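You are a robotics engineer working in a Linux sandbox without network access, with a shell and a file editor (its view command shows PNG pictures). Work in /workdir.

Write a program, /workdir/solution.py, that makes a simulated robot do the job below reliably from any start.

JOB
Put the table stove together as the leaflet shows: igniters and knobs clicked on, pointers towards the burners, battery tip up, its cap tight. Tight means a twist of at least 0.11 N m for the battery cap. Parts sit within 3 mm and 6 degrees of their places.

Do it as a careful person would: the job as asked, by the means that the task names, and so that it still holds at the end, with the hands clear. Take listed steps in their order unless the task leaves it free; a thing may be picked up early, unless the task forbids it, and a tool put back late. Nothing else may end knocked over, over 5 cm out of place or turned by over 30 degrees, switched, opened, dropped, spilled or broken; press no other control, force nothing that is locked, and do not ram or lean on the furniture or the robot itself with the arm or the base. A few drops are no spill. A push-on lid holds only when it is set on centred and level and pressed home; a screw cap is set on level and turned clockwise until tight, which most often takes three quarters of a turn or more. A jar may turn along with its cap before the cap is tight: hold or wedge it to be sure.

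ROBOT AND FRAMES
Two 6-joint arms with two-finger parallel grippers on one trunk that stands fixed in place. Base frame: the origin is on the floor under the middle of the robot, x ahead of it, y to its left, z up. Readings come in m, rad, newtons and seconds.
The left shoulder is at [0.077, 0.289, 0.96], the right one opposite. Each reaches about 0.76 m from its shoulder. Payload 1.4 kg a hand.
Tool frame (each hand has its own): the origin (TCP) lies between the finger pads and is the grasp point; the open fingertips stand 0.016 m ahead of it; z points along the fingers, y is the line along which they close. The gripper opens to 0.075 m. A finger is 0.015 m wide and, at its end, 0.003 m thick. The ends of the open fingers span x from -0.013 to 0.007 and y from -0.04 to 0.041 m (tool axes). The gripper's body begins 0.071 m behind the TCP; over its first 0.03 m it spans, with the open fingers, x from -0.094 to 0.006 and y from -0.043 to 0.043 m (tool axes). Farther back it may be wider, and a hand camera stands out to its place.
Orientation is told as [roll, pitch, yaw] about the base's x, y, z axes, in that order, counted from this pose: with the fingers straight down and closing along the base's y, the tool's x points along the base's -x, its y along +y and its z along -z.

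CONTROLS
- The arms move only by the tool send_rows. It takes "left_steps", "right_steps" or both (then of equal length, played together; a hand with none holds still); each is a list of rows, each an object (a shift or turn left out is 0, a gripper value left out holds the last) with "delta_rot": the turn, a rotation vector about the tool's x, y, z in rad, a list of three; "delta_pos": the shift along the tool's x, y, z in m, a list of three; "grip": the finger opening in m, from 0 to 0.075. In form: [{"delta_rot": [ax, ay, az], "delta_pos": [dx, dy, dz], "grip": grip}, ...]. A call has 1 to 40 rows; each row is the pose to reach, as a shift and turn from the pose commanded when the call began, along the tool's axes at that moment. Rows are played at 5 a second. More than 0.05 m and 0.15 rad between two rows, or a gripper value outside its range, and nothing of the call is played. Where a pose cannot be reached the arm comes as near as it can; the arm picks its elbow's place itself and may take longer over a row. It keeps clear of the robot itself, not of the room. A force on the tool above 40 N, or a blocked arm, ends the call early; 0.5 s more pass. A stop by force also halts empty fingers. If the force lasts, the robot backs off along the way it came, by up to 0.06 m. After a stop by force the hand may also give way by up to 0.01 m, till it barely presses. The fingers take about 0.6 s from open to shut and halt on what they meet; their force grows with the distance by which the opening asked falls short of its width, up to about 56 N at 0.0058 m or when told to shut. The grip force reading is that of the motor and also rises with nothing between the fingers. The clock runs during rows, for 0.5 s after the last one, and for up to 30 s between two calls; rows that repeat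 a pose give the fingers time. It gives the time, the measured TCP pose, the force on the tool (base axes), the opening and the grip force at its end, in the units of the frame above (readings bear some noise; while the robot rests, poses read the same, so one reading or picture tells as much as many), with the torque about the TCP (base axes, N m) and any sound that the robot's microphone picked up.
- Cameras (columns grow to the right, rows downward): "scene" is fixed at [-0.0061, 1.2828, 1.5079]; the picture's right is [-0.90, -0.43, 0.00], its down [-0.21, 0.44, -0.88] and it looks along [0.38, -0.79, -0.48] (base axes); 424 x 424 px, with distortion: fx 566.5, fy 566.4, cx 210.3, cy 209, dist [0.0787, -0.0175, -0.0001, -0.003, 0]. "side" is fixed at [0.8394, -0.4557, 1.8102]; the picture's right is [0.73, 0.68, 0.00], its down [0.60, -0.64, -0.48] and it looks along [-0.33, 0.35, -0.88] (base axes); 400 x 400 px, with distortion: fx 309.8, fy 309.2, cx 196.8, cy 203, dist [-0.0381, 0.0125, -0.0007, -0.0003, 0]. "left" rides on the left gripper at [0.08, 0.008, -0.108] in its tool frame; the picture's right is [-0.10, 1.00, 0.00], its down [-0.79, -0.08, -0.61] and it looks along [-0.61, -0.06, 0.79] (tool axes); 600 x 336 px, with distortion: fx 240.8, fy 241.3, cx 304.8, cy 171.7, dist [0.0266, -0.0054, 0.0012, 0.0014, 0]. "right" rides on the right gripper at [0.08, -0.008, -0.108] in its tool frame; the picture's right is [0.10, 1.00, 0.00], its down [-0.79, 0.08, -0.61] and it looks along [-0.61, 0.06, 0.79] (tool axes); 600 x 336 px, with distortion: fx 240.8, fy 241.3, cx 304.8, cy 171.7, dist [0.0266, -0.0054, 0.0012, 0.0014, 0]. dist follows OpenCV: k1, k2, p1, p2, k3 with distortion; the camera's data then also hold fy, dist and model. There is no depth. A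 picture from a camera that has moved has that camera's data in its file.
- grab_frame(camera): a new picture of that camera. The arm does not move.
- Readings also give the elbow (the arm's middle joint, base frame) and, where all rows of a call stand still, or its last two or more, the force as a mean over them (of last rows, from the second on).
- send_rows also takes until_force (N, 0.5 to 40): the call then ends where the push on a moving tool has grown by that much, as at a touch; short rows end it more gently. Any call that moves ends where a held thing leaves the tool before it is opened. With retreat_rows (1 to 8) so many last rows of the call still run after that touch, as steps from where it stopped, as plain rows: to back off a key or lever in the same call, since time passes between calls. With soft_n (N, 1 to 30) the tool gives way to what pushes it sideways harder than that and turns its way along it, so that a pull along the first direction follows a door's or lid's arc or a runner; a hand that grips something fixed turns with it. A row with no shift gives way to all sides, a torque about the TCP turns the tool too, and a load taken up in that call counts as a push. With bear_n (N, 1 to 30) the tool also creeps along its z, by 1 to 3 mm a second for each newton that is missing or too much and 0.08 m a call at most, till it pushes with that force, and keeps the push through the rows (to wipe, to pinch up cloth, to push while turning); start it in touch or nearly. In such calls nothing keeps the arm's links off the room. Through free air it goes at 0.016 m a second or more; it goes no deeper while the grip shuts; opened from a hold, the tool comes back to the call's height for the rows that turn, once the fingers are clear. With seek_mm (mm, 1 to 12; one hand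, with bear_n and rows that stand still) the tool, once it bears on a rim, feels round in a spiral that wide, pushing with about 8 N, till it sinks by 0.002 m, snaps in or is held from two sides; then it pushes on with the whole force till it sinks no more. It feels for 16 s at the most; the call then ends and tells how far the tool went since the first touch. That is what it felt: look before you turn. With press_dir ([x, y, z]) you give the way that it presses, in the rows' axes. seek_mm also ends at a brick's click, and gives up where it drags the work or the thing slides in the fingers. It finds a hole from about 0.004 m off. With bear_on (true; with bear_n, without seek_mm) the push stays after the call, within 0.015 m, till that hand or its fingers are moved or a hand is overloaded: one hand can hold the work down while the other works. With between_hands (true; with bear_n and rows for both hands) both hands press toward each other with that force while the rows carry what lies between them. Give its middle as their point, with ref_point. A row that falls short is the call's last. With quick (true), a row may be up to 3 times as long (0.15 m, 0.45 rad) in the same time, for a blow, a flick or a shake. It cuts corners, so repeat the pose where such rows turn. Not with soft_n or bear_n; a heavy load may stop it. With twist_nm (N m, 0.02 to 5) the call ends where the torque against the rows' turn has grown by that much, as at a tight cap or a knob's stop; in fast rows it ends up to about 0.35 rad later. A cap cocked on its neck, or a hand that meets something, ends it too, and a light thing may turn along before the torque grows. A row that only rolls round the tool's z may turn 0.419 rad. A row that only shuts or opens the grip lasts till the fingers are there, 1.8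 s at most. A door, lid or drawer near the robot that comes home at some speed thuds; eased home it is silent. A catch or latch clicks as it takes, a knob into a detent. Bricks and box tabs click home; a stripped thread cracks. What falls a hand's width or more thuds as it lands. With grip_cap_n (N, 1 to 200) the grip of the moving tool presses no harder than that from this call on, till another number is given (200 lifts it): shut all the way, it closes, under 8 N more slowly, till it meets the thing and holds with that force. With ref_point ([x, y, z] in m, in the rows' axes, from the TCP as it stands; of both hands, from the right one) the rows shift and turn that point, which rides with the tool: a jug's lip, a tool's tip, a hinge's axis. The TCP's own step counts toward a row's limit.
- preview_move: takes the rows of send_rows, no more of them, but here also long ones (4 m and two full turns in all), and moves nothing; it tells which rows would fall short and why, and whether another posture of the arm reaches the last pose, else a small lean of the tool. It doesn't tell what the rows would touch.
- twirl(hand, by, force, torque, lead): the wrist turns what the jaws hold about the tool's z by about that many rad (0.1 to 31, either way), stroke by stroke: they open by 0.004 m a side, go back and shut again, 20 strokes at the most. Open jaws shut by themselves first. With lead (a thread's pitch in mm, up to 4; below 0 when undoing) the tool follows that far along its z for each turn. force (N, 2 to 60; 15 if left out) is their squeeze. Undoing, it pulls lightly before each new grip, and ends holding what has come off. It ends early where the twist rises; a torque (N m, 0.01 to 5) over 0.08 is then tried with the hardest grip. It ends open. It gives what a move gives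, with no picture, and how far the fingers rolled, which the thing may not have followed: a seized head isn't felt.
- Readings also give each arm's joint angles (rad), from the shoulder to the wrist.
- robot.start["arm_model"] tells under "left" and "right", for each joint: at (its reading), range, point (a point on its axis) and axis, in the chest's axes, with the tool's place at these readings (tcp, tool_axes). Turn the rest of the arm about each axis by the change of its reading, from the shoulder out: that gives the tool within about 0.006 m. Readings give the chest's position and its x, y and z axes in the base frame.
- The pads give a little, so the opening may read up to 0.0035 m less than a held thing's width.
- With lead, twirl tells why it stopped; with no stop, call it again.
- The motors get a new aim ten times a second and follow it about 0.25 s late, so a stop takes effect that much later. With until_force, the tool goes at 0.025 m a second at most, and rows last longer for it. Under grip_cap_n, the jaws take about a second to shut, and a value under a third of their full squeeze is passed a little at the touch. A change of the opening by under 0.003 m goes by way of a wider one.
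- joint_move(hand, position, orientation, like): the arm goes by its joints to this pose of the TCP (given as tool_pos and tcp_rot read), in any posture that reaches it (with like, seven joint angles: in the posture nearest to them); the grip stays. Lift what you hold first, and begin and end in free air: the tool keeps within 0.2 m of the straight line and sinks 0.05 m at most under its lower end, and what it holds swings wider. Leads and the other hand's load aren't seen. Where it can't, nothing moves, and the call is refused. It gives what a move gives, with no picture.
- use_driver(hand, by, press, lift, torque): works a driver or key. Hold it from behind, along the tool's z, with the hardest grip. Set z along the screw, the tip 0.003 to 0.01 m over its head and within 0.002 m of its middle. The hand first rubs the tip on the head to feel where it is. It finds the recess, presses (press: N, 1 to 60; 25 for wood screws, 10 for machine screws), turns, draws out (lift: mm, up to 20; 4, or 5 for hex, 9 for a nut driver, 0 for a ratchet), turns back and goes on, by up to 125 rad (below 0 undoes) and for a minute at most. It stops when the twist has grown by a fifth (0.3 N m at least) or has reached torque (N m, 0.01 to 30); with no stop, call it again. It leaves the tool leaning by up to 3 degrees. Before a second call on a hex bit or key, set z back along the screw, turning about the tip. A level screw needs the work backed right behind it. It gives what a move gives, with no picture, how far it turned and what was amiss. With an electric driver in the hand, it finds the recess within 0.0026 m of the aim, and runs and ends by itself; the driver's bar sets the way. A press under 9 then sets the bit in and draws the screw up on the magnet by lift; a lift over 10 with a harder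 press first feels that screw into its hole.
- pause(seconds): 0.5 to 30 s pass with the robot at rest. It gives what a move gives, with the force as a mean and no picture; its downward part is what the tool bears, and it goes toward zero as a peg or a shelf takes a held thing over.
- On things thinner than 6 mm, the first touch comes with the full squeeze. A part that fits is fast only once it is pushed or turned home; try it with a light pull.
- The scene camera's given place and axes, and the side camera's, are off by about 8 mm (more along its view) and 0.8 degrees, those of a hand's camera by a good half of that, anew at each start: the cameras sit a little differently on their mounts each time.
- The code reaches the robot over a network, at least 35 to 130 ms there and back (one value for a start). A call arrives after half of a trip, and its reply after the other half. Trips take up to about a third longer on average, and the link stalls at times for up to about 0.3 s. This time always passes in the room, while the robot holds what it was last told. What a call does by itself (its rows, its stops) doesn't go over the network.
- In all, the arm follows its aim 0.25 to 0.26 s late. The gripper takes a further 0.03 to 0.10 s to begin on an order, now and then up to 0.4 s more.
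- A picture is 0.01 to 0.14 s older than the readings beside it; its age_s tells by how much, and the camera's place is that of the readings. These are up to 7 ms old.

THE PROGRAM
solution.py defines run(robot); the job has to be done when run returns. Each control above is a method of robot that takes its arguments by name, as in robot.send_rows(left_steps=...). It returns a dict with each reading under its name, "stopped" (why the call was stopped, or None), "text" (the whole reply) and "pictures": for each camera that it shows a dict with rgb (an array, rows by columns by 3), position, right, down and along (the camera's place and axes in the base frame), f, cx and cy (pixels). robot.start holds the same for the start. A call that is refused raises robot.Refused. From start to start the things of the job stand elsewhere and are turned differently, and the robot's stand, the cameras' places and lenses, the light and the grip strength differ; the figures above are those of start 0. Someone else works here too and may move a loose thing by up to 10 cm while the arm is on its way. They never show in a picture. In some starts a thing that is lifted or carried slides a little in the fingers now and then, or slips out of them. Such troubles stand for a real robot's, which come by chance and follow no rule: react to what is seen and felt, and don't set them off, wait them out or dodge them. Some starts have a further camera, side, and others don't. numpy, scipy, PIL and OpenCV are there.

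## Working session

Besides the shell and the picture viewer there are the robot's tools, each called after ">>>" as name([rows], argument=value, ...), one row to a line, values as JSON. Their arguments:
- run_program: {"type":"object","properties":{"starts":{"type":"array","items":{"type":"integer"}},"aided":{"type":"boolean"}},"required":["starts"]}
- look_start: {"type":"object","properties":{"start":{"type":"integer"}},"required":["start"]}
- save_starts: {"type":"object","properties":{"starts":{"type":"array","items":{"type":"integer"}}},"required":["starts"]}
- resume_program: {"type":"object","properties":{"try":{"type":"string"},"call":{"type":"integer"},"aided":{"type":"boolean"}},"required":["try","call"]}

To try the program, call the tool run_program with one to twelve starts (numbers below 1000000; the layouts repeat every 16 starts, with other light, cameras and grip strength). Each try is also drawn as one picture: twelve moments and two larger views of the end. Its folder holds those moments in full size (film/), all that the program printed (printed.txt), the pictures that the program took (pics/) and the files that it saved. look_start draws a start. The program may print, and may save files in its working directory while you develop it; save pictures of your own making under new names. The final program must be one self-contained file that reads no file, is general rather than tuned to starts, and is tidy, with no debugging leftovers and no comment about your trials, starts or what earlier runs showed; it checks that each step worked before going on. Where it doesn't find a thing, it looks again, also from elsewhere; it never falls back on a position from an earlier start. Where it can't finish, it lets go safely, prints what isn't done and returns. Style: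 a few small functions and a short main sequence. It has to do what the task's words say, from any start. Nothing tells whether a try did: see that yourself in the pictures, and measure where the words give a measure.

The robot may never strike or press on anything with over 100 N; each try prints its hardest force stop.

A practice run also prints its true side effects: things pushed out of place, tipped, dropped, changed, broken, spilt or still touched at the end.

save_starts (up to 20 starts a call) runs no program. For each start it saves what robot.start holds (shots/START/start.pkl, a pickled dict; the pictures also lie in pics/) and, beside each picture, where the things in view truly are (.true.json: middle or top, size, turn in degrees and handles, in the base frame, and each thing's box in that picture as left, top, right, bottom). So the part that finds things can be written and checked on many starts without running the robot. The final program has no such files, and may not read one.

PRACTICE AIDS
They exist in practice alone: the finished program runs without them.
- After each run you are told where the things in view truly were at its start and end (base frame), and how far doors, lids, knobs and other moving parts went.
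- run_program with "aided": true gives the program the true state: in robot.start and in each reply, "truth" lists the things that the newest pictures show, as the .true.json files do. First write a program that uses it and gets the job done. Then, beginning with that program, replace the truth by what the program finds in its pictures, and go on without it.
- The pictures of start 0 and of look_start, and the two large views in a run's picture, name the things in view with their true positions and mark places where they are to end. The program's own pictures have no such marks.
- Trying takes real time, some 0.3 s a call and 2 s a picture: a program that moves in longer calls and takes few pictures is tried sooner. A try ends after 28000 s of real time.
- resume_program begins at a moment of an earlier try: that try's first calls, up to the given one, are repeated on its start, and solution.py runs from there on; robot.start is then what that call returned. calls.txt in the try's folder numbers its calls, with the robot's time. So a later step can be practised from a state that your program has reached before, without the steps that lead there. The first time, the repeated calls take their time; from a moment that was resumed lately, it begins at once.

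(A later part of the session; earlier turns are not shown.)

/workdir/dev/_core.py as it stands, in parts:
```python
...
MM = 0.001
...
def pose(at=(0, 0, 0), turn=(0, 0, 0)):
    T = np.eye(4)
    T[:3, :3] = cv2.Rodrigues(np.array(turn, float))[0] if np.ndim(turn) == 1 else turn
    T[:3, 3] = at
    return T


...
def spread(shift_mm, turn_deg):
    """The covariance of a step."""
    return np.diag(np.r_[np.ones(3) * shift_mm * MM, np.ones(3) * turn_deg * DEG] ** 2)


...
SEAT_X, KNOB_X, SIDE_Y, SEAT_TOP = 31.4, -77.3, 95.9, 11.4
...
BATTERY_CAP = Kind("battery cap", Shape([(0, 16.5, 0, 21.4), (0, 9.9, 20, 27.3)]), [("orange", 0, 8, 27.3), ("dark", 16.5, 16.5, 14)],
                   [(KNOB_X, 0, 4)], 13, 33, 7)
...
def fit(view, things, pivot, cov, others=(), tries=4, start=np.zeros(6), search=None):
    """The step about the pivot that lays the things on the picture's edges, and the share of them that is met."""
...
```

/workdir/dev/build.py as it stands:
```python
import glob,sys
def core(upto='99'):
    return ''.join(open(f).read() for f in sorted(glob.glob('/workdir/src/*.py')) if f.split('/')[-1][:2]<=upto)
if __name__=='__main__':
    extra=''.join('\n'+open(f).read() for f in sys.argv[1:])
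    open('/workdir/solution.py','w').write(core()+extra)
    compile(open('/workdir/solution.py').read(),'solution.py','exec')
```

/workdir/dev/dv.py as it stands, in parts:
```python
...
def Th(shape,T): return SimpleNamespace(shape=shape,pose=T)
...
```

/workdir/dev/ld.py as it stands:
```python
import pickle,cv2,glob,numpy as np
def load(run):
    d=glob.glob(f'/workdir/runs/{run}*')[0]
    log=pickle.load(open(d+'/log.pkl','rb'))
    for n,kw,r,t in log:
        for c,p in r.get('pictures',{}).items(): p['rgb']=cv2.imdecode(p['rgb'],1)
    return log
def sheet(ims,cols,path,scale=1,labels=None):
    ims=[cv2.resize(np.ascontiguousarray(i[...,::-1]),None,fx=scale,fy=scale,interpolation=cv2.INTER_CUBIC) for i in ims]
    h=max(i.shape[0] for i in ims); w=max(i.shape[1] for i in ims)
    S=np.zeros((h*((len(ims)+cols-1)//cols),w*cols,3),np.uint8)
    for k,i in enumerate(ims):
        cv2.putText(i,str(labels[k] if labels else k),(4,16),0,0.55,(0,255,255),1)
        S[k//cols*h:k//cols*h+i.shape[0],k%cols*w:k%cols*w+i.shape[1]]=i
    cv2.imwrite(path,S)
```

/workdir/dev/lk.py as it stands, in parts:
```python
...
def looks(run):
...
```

>>> run_program(starts=[143,159])

```text
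start 143: the program ran to its end; ended at 406 s after 190 calls; force stops 0; side effects: none; picture: runs/013_start143/film.png
truly, at the start (base frame, m): table stove body middle [0.474, -0.07, 0.788], turned -90.0 degrees; large spill ring middle [0.553, 0.22, 0.756], turned -90.0 degrees; large burner base middle [0.428, 0.18, 0.761], turned -90.0 degrees; large flame ring middle [0.39, 0.26, 0.756], turned -63.0 degrees; large burner cap middle [0.319, 0.362, 0.757], turned 129.0 degrees; large pan support middle [0.536, 0.413, 0.778], turned 157.0 degrees; knob collar middle [0.289, 0.145, 0.754], turned 38.0 degrees; small spill ring middle [0.53, -0.333, 0.756], turned 92.0 degrees; small burner base middle [0.421, -0.512, 0.761], turned 111.0 degrees; small flame ring middle [0.403, -0.437, 0.756], turned 136.0 degrees; small burner cap middle [0.311, -0.548, 0.757], turned -154.0 degrees; small pan support middle [0.538, -0.515, 0.778], turned -90.0 degrees; knob collar middle [0.4, -0.325, 0.754], turned 76.0 degrees; battery middle [0.318, -0.276, 0.775], turned 60.0 degrees; igniter middle [0.328, -0.147, 0.762], turned -56.0 degrees; control knob middle [0.651, 0.273, 0.751], turned -85.0 degrees
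truly, at the end (base frame, m): table stove body middle [0.474, -0.07, 0.788], turned -90.0 degrees; large spill ring middle [0.553, 0.22, 0.756], turned -90.0 degrees; large burner base middle [0.428, 0.18, 0.761], turned -90.0 degrees; large flame ring middle [0.39, 0.26, 0.756], turned -63.0 degrees; large burner cap middle [0.319, 0.362, 0.757], turned 129.0 degrees; large pan support middle [0.536, 0.413, 0.778], turned 157.0 degrees; knob collar middle [0.289, 0.145, 0.754], turned 38.0 degrees; small spill ring middle [0.53, -0.333, 0.756], turned 92.0 degrees; small burner base middle [0.421, -0.512, 0.761], turned 111.0 degrees; small flame ring middle [0.403, -0.437, 0.756], turned 136.0 degrees; small burner cap middle [0.311, -0.548, 0.757], turned -154.0 degrees; small pan support middle [0.538, -0.515, 0.778], turned -90.0 degrees; knob collar middle [0.4, -0.325, 0.754], turned 76.0 degrees; battery middle [0.387, -0.07, 0.797], turned 74.0 degrees; igniter middle [0.328, -0.147, 0.762], turned -56.0 degrees; control knob middle [0.651, 0.273, 0.751], turned -85.0 degrees

start 159: the program ran to its end; ended at 541 s after 122 calls; force stops 0; side effects: none; picture: runs/013_start159/film.png
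truly, at the start (base frame, m): table stove body middle [0.474, -0.07, 0.788], turned -90.0 degrees; large spill ring middle [0.553, 0.22, 0.756], turned -90.0 degrees; large burner base middle [0.428, 0.18, 0.761], turned -90.0 degrees; large flame ring middle [0.39, 0.26, 0.756], turned -63.0 degrees; large burner cap middle [0.319, 0.362, 0.757], turned 129.0 degrees; large pan support middle [0.536, 0.413, 0.778], turned 157.0 degrees; knob collar middle [0.289, 0.145, 0.754], turned 38.0 degrees; small spill ring middle [0.53, -0.333, 0.756], turned 92.0 degrees; small burner base middle [0.421, -0.512, 0.761], turned 111.0 degrees; small flame ring middle [0.403, -0.437, 0.756], turned 136.0 degrees; small burner cap middle [0.311, -0.548, 0.757], turned -154.0 degrees; small pan support middle [0.538, -0.515, 0.778], turned -90.0 degrees; knob collar middle [0.4, -0.325, 0.754], turned 76.0 degrees; battery middle [0.318, -0.276, 0.775], turned 60.0 degrees; igniter middle [0.328, -0.147, 0.762], turned -56.0 degrees; control knob middle [0.651, 0.273, 0.751], turned -85.0 degrees
truly, at the end (base frame, m): table stove body middle [0.474, -0.07, 0.788], turned -90.0 degrees; large spill ring middle [0.553, 0.22, 0.756], turned -90.0 degrees; large burner base middle [0.428, 0.18, 0.761], turned -90.0 degrees; large flame ring middle [0.39, 0.26, 0.756], turned -63.0 degrees; large burner cap middle [0.319, 0.362, 0.757], turned 129.0 degrees; large pan support middle [0.536, 0.413, 0.778], turned 157.0 degrees; knob collar middle [0.289, 0.145, 0.754], turned 38.0 degrees; small spill ring middle [0.53, -0.333, 0.756], turned 92.0 degrees; small burner base middle [0.421, -0.512, 0.761], turned 111.0 degrees; small flame ring middle [0.403, -0.437, 0.756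], turned 136.0 degrees; small burner cap middle [0.311, -0.548, 0.757], turned -154.0 degrees; small pan support middle [0.538, -0.515, 0.778], turned -90.0 degrees; knob collar middle [0.4, -0.325, 0.754], turned 76.0 degrees; battery middle [0.388, -0.07, 0.797], turned 60.0 degrees; control knob middle [0.651, 0.273, 0.751], turned -85.0 degrees; igniter middle [0.246, -0.097, 0.752], turned -90.0 degrees
```

```bash
cd /workdir; for s in 143 159; do echo == $s; grep -v "  stove\|  appr\|  recheck" runs/013_start$s/trace.txt | sed -n '/== 17/,$p' | cut -c1-420 | tail -40; done; cat runs/013_start159/printed.txt | tail
```

```text
== 143
83 == 17 battery cap cpu 20
87  inspect True 0.70 moved 0.7 -1.3 0.5 at 277.9 -371.8 750.1 tilt 0
96  picked right z 749.7 pitch 5 gap 31.4
98   load 0.76 sur 0.7 step -0.2 0.3 0.1 at -1.1 1.1 44.3 tilt 1.2 gap 31.4
100   load 0.72 sur 0.7 step -0.2 0.3 0.2 at 0.8 0.9 32.0 tilt 0.4 gap 31.4
103   load 0.75 sur 0.6 step -0.2 0.2 0.2 at -0.5 0.0 17.3 tilt 0.0 gap 31.4
106   send {'bear_n': 6} t220 F -0.3 2.3 8.6 Mz -0.04   []
107   load 0.75 sur 1.0 step -0.2 0.2 0.2 at -0.2 0.2 2.0 tilt 1.1 gap 31.4
109   send {'bear_n': 4, 'twist_nm': 0.2} t226 F 2.8 3.1 7.0 Mz 0.08   []
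110   load 0.79 sur 1.3 step 0.3 0.1 0.2 at 0.3 -0.8 0.9 tilt 1.4 gap 31.4
116   send {'bear_n': 4, 'twist_nm': 0.2} t243 F 4.9 4.9 8.2 Mz 0.09   []
117   load 0.77 sur 1.6 step 0.9 -0.7 0.4 at 0.1 -0.6 0.4 tilt 1.4 gap 31.5
123   send {'bear_n': 4, 'twist_nm': 0.2} t260 F 1.6 4.3 7.8 Mz 0.07   []
124   load 0.76 sur 1.8 step 0.9 0.4 0.9 at -0.4 -0.9 0.7 tilt 2.7 gap 31.7 SLID
130   send {'bear_n': 4, 'twist_nm': 0.2} t276 F -0.9 1.5 0.8 Mz -0.09 stopped in row 17 (right hand): the torque grew by the amount asked; the commanded pose is now the m  []
131   load 0.71 sur 1.8 step 0.7 -0.5 0.0 at -0.7 -0.4 0.3 tilt 1.4 gap 31.8
131 STOP stopped in row 17 (right hand): the torque grew by the amount asked; the commanded pose is now the measured one
137   send {'bear_n': 4, 'twist_nm': 0.2} t291 F 2.8 4.1 7.3 Mz 0.05   []
138   load 0.74 sur 1.8 step 0.4 -0.9 0.0 at 0.2 -0.0 -0.9 tilt 1.4 gap 31.6
147   send {'bear_n': 4, 'twist_nm': 0.2} t315 F 2.6 4.8 6.6 Mz 0.10   []
148   load 0.77 sur 1.2 step 0.2 -0.3 0.0 at 0.2 -0.5 -1.8 tilt 1.7 gap 31.4
154   send {'bear_n': 4, 'twist_nm': 0.2} t330 F 1.6 3.8 6.5 Mz 0.04   []
155   load 0.77 sur 1.8 step 0.8 0.4 0.4 at -0.3 -0.8 -1.7 tilt 2.9 gap 32.0 SLID
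161   send {'bear_n': 4, 'twist_nm': 0.2} t347 F 3.2 3.0 6.1 Mz 0.08   []
162   load 0.83 sur 1.0 step 0.6 -0.6 -0.9 at 0.3 -0.5 -2.9 tilt 2.3 gap 31.6 SLID
168   send {'bear_n': 4, 'twist_nm': 0.2} t363 F 4.0 4.6 7.6 Mz 0.10   []
169   load 0.74 sur 1.6 step 0.5 -0.2 0.1 at 0.0 -0.6 -3.8 tilt 1.4 gap 31.9
178   send {'bear_n': 4, 'twist_nm': 0.2} t386 F -0.5 -0.1 1.7 Mz 0.01 stopped in row 10 (right hand): the torque grew by the amount asked; the commanded pose is now the m  []
179   load 0.78 sur 1.9 step 1.0 -0.3 -0.1 at 0.3 0.4 -4.0 tilt 1.4 gap 31.5
179 STOP stopped in row 10 (right hand): the torque grew by the amount asked; the commanded pose is now the measured one
186   send {'bear_n': 4, 'twist_nm': 0.2} t402 F -0.4 -0.8 0.1 Mz 0.09 stopped in row 3 (right hand): the torque grew by the amount asked; the commanded pose is now the me  []
187   load 0.69 sur 1.0 step -0.2 0.4 0.1 at 0.2 -0.0 -3.4 tilt 1.8 gap 31.2
187 STOP stopped in row 3 (right hand): the torque grew by the amount asked; the commanded pose is now the measured one
190  sits True 0.91 -0.6 -1.2 -0.6 tilt 1.6 droop -0.3 -8.2 -4.4 -1.2 1.1 -0.1
== 159
82 == 17 battery cap cpu 20
86  inspect True 0.66 moved -0.3 -0.3 0.9 at 280.0 -372.7 749.9 tilt 0
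94  picked right z 749.4 pitch 0 gap 31.7
96   load 0.83 sur 0.5 step 0.1 0.1 -0.1 at 0.6 3.2 44.3 tilt 1.9 gap 31.7
98   load 0.85 sur 0.3 step 0.1 0.1 -0.1 at -1.1 0.1 32.4 tilt 0.1 gap 31.7
102   load 0.79 sur 0.3 step 0.1 0.1 -0.1 at 0.3 -0.5 18.5 tilt 0.1 gap 31.7
105   send {'bear_n': 6} t228 F 0.9 2.6 8.7 Mz -0.04   []
106   load 0.89 sur 0.9 step 0.2 0.1 -0.1 at 0.0 0.0 2.3 tilt 1.3 gap 31.7
107 twirl {'stopped': None, 'time': 304.8, 'fingers rolled': 1.745, 'strokes': 5} 525] | right_ft_force: [-1.5, 0.1, 0.8] | right_mean force: [-0.98, -0.16, 1.79] | right_moment: [0.04, 0.08, 0.06] | right_finger_gap: 0.0749 | right_grasp_force: 0.0 | right_joint angles: [0.515, 0.536, 0.0, 1.765, 0.801, 1.525, 2.042] | right_elbow: [0.1936, -0.2233, 1.1867] | chest position: [-0.0, 0.0001, 0.9599] | chest axes: [[1.
109 cap at [-77.8  -0.7   5.7] 0.86
110 twirl {'stopped': None, 'time': 381.6, 'fingers rolled': 0.052, 'strokes': 3} -1.529] | right_ft_force: [0.1, 0.4, 2.0] | right_mean force: [0.63, 0.44, 2.24] | right_moment: [0.03, 0.09, 0.05] | right_finger_gap: 0.0748 | right_grasp_force: 0.1 | right_joint angles: [0.515, 0.555, 0.0, 1.744, 0.817, 1.508, 2.046] | right_elbow: [0.2005, -0.2199, 1.1866] | chest position: [-0.0, 0.0001, 0.9599] | chest axes: [[1.
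112 cap at [-77.8  -0.9   5.8] 0.85
113 twirl {'stopped': None, 'time': 459.2, 'fingers rolled': 0.052, 'strokes': 3} 449] | right_ft_force: [0.9, -0.9, 0.5] | right_mean force: [-0.35, -0.85, 2.04] | right_moment: [-0.01, 0.1, 0.07] | right_finger_gap: 0.0749 | right_grasp_force: 0.1 | right_joint angles: [0.522, 0.513, 0.0, 1.728, 0.833, 1.506, 1.974] | right_elbow: [0.1887, -0.2257, 1.1899] | chest position: [-0.0, 0.0001, 0.9599] | chest axes: [[1.
115 cap at [-77.7  -0.9   5.4] 0.93
116 twirl {'stopped': None, 'time': 534.4, 'fingers rolled': 0.052, 'strokes': 3} t_ft_force: [2.1, 1.3, 3.6] | right_mean force: [1.52, 1.13, 4.35] | right_moment: [-0.08, -0.04, 0.01] | right_finger_gap: 0.0745 | right_grasp_force: 0.1 | right_joint angles: [0.517, 0.543, 0.0, 1.778, 0.787, 1.478, 2.042] | right_elbow: [0.1979, -0.2214, 1.1834] | chest position: [-0.0001, 0.0001, 0.9599] | chest axes: [[1.0, 0.0, 0
118 cap at [-77.7  -0.7   5.5] 0.86
122  sits True 0.93 -0.2 -1.4 0.3 tilt 0.9 droop 0.9 -10.9 -1.9 -0.1 1.5 -0.6
```

```bash
cd /workdir; python - <<'E'
import pickle
L=pickle.load(open('runs/013_start159/log.pkl','rb'))
for n,kw,r,t in L:
    if n=='twirl': print(r['text'][:420].split('left_tool_pos')[0], r['right_joint angles'], r['right_tool_pos'])
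L=pickle.load(open('runs/013_start143/log.pkl','rb'))
for n,kw,r,t in L:
    if n=='send_rows' and 'twist_nm' in kw: print(len(kw['right_steps']), r['right_joint angles'][-1], r['right_moment'], r['right_tool_pos'], r['right_grasp_force'], (r['stopped'] or '')[:20])
E
H=45 S=260 RAW=1 python dev/lk.py 013_start143:107,110,131,148,162,169,179,187,190 013_start159:106,109,118
```

```text
time: 304.8
 [0.515, 0.536, 0.0, 1.765, 0.801, 1.525, 2.042] [0.3911, -0.0588, 0.8314]
time: 381.6
 [0.515, 0.555, 0.0, 1.744, 0.817, 1.508, 2.046] [0.3911, -0.0559, 0.829]
time: 459.2
 [0.522, 0.513, 0.0, 1.728, 0.833, 1.506, 1.974] [0.3917, -0.0504, 0.849]
time: 534.4
 [0.517, 0.543, 0.0, 1.778, 0.787, 1.478, 2.042] [0.3849, -0.0534, 0.8275]
20 1.257 [-0.4, -0.15, 0.08] [0.3878, -0.0624, 0.833] 60.5 
20 1.272 [-0.8, 0.53, 0.09] [0.3874, -0.0626, 0.8334] 60.4 
20 1.258 [-0.66, 0.31, 0.07] [0.3868, -0.0623, 0.8319] 60.2 
20 1.143 [-0.78, 0.4, -0.09] [0.3853, -0.0616, 0.8318] 60.1 stopped in row 17 (r
20 1.257 [-0.71, 0.17, 0.05] [0.3872, -0.0625, 0.8311] 60.1 
20 1.26 [-0.69, 0.22, 0.1] [0.3864, -0.0616, 0.8282] 59.7 
20 1.26 [-0.67, 0.34, 0.04] [0.3868, -0.0623, 0.8296] 59.8 
20 1.258 [-0.57, 0.18, 0.08] [0.3872, -0.0626, 0.831] 60.0 
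20 1.265 [-0.75, 0.35, 0.1] [0.3877, -0.0629, 0.8282] 60.3 
20 0.297 [-0.19, -0.07, 0.01] [0.3862, -0.0607, 0.8299] 59.3 stopped in row 10 (r
20 -0.593 [-0.02, -0.09, 0.09] [0.3834, -0.0614, 0.8258] 59.3 stopped in row 3 (ri
```

View /workdir/v/a.png

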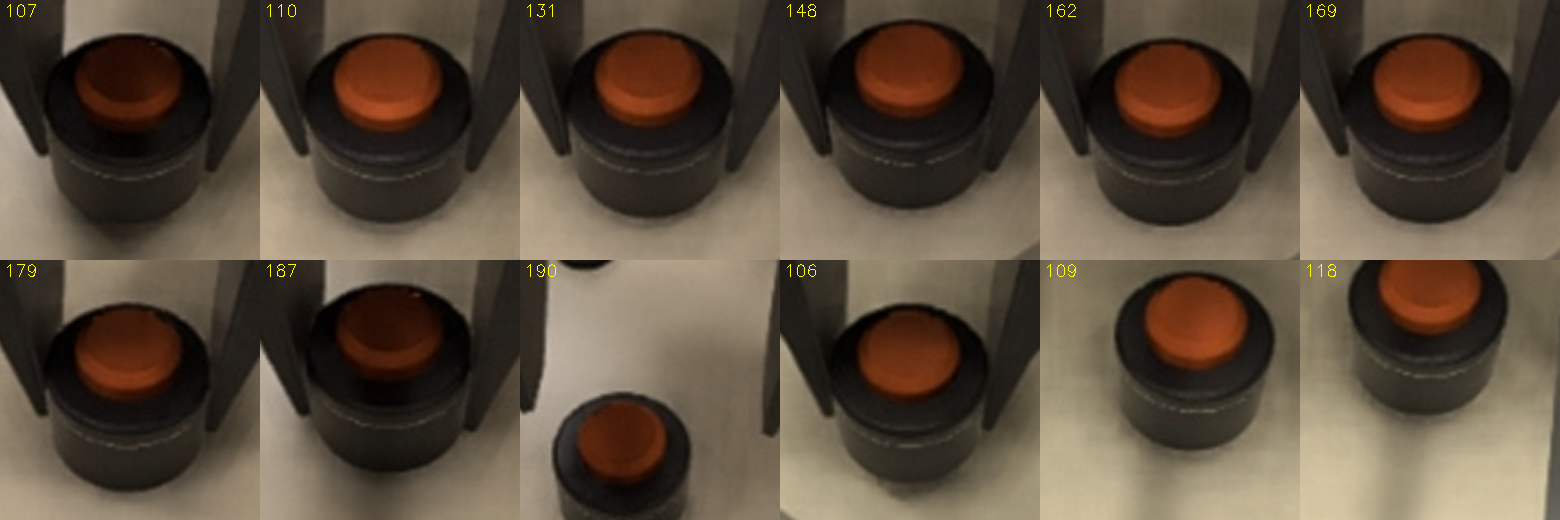

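```bash
cd /workdir; python - <<'E'
import pickle
L=pickle.load(open('runs/013_start159/log.pkl','rb'))
i=0
for n,kw,r,t in L:
    if n=='twirl' and i<2: i+=1; print([l for l in r['text'].split('\n') if not l.startswith(('left','chest'))], list(r))
E
cat runs/013_start159/printed.txt | head; cat dev/dv.py; cat dev/shp.py
```

```text
['time: 304.8', 'right_tool_pos: [0.3911, -0.0588, 0.8314]', 'right_tcp_rot: [0.016, 0.059, -1.525]', 'right_ft_force: [-1.5, 0.1, 0.8]', 'right_mean force: [-0.98, -0.16, 1.79]', 'right_moment: [0.04, 0.08, 0.06]', 'right_finger_gap: 0.0749', 'right_grasp_force: 0.0', 'right_joint angles: [0.515, 0.536, 0.0, 1.765, 0.801, 1.525, 2.042]', 'right_elbow: [0.1936, -0.2233, 1.1867]', 'fingers rolled: 1.745', 'strokes: 5'] ['stopped', 'text', 'time', 'left_tool_pos', 'left_tcp_rot', 'left_ft_force', 'left_mean force', 'left_moment', 'left_finger_gap', 'left_grasp_force', 'left_joint angles', 'left_elbow', 'right_tool_pos', 'right_tcp_rot', 'right_ft_force', 'right_mean force', 'right_moment', 'right_finger_gap', 'right_grasp_force', 'right_joint angles', 'right_elbow', 'chest position', 'chest axes', 'fingers rolled', 'strokes', 'pictures']
['time: 381.6', 'right_tool_pos: [0.3911, -0.0559, 0.829]', 'right_tcp_rot: [-0.005, 0.068, -1.529]', 'right_ft_force: [0.1, 0.4, 2.0]', 'right_mean force: [0.63, 0.44, 2.24]', 'right_moment: [0.03, 0.09, 0.05]', 'right_finger_gap: 0.0748', 'right_grasp_force: 0.1', 'right_joint angles: [0.515, 0.555, 0.0, 1.744, 0.817, 1.508, 2.046]', 'right_elbow: [0.2005, -0.2199, 1.1866]', 'fingers rolled: 0.052', 'strokes: 3'] ['stopped', 'text', 'time', 'left_tool_pos', 'left_tcp_rot', 'left_ft_force', 'left_mean force', 'left_moment', 'left_finger_gap', 'left_grasp_force', 'left_joint angles', 'left_elbow', 'right_tool_pos',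 'right_tcp_rot', 'right_ft_force', 'right_mean force', 'right_moment', 'right_finger_gap', 'right_grasp_force', 'right_joint angles', 'right_elbow', 'chest position', 'chest axes', 'fingers rolled', 'strokes', 'pictures']
import sys; sys.path.insert(0,'/workdir/dev')
import os; os.environ['OPENBLAS_NUM_THREADS']='1'
import build,pickle,time,glob,json
from ld import *
open('/workdir/dev/_core.py','w').write(build.core())
from _core import *
np.set_printoptions(linewidth=200,suppress=True,precision=2)
def Th(shape,T): return SimpleNamespace(shape=shape,pose=T)
def overlay(view,things,k=3,others=(),color=(255,0,255),im=None):
    if im is None: im=cv2.resize(view.rgb,None,fx=k,fy=k,interpolation=cv2.INTER_CUBIC)
    if things:
        e=edges_in(view,things,others)
        for u in (view.pixel(e.points)+0.5)*k-0.5: cv2.circle(im,tuple(np.round(u*16).astype(int)),int(16*max(0.6,k/5)),color,-1,cv2.LINE_AA,4)
    return im
def zoom(view,things,size=360,others=(),margin=0.65,show=True):
    uv=view.pixel(np.vstack([carry(t.pose,t.shape.points) for t in things])); c=(uv.max(0)+uv.min(0))/2; h=max((uv.max(0)-uv.min(0)).max()*margin,20); k=size/2/h
    im=cv2.warpAffine(view.rgb,np.array([[-k,0,size/2+k*c[0]],[0,-k,size/2+k*c[1]]]),(size,size),flags=cv2.INTER_CUBIC)
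    if show:
        for u in size/2-k*(view.pixel(edges_in(view,things,others).points)-c): cv2.circle(im,tuple(np.round(u*16).astype(int)),16,(255,0,255),-1,cv2.LINE_AA,4)
    return im
"""tune a kind's shape on logged close views"""
from lk import *
from scipy.optimize import minimize
KK={k.name:k for k in LEAFLET}
def close_views(name,runs,tags=('recheck','load'),step=1):
    out=[]
    for run in runs:
        for k,L in looks(run).items():
            if L.tag in tags and L.things[-1][0]==name: out.append((run,k,L.view,L.things[-1][1],L.tag))
    return out[::step]
def rate(shape,V,cov=spread(1.5,2),detail=False):
    F=[fit(v,[Th(shape,T)],carry(T,UP*shape.top/2),cov,tries=0) for _,_,v,T,_ in V]
    return F if detail else np.mean([f.support for f in F])
def tune(make,x0,V,n=80,d=1.0):
    x0=np.array(x0,float); r=minimize(lambda x:-rate(make(*x),V),x0,method='Nelder-Mead',options=dict(maxfev=n,initial_simplex=np.vstack([x0,x0+d*np.eye(len(x0))])))
    print('%.3f -> %.3f'%(rate(make(*x0),V),-r.fun),r.x); return r.x
```

```bash
cd /workdir; cat > dev/t.py <<'E'
from lk import *
for run,ks in (('013_start143',(107,110,117,124,131,138,148,155,162,169,179,187,190)),('013_start159',(106,109,118,122)),('012_start95',(102,167)),('012_start111',(78,141))):
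    A=looks(run); out=[]
    for k in ks:
        L=A[k]; S=[T for a,T in L.things if a=='stove'][0]; T=S@pose(np.array([KNOB_X,0,3])*MM)
        f=fit(L.view,[Th(BATTERY_CAP.shape,T)],T[:3,3],spread([0.3,0.3,4],[1,1,1]),tries=6)
        out.append('%d:%.1f(%.2f)'%(k,3+f.step[2]*1e3,f.support))
    print(run,*out)
E
cd dev; python t.py
```

```text
013_start143 107:6.0(0.72) 110:5.5(0.71) 117:4.7(0.69) 124:4.2(0.71) 131:3.6(0.70) 138:3.0(0.71) 148:2.4(0.67) 155:1.8(0.71) 162:1.2(0.74) 169:0.5(0.71) 179:0.3(0.74) 187:0.3(0.68) 190:0.6(0.90)
013_start159 106:5.9(0.84) 109:6.2(0.79) 118:5.7(0.80) 122:6.5(0.88)
012_start95 102:6.5(0.74) 167:1.1(0.92)
012_start111 78:6.4(0.67) 141:1.1(0.88)
```

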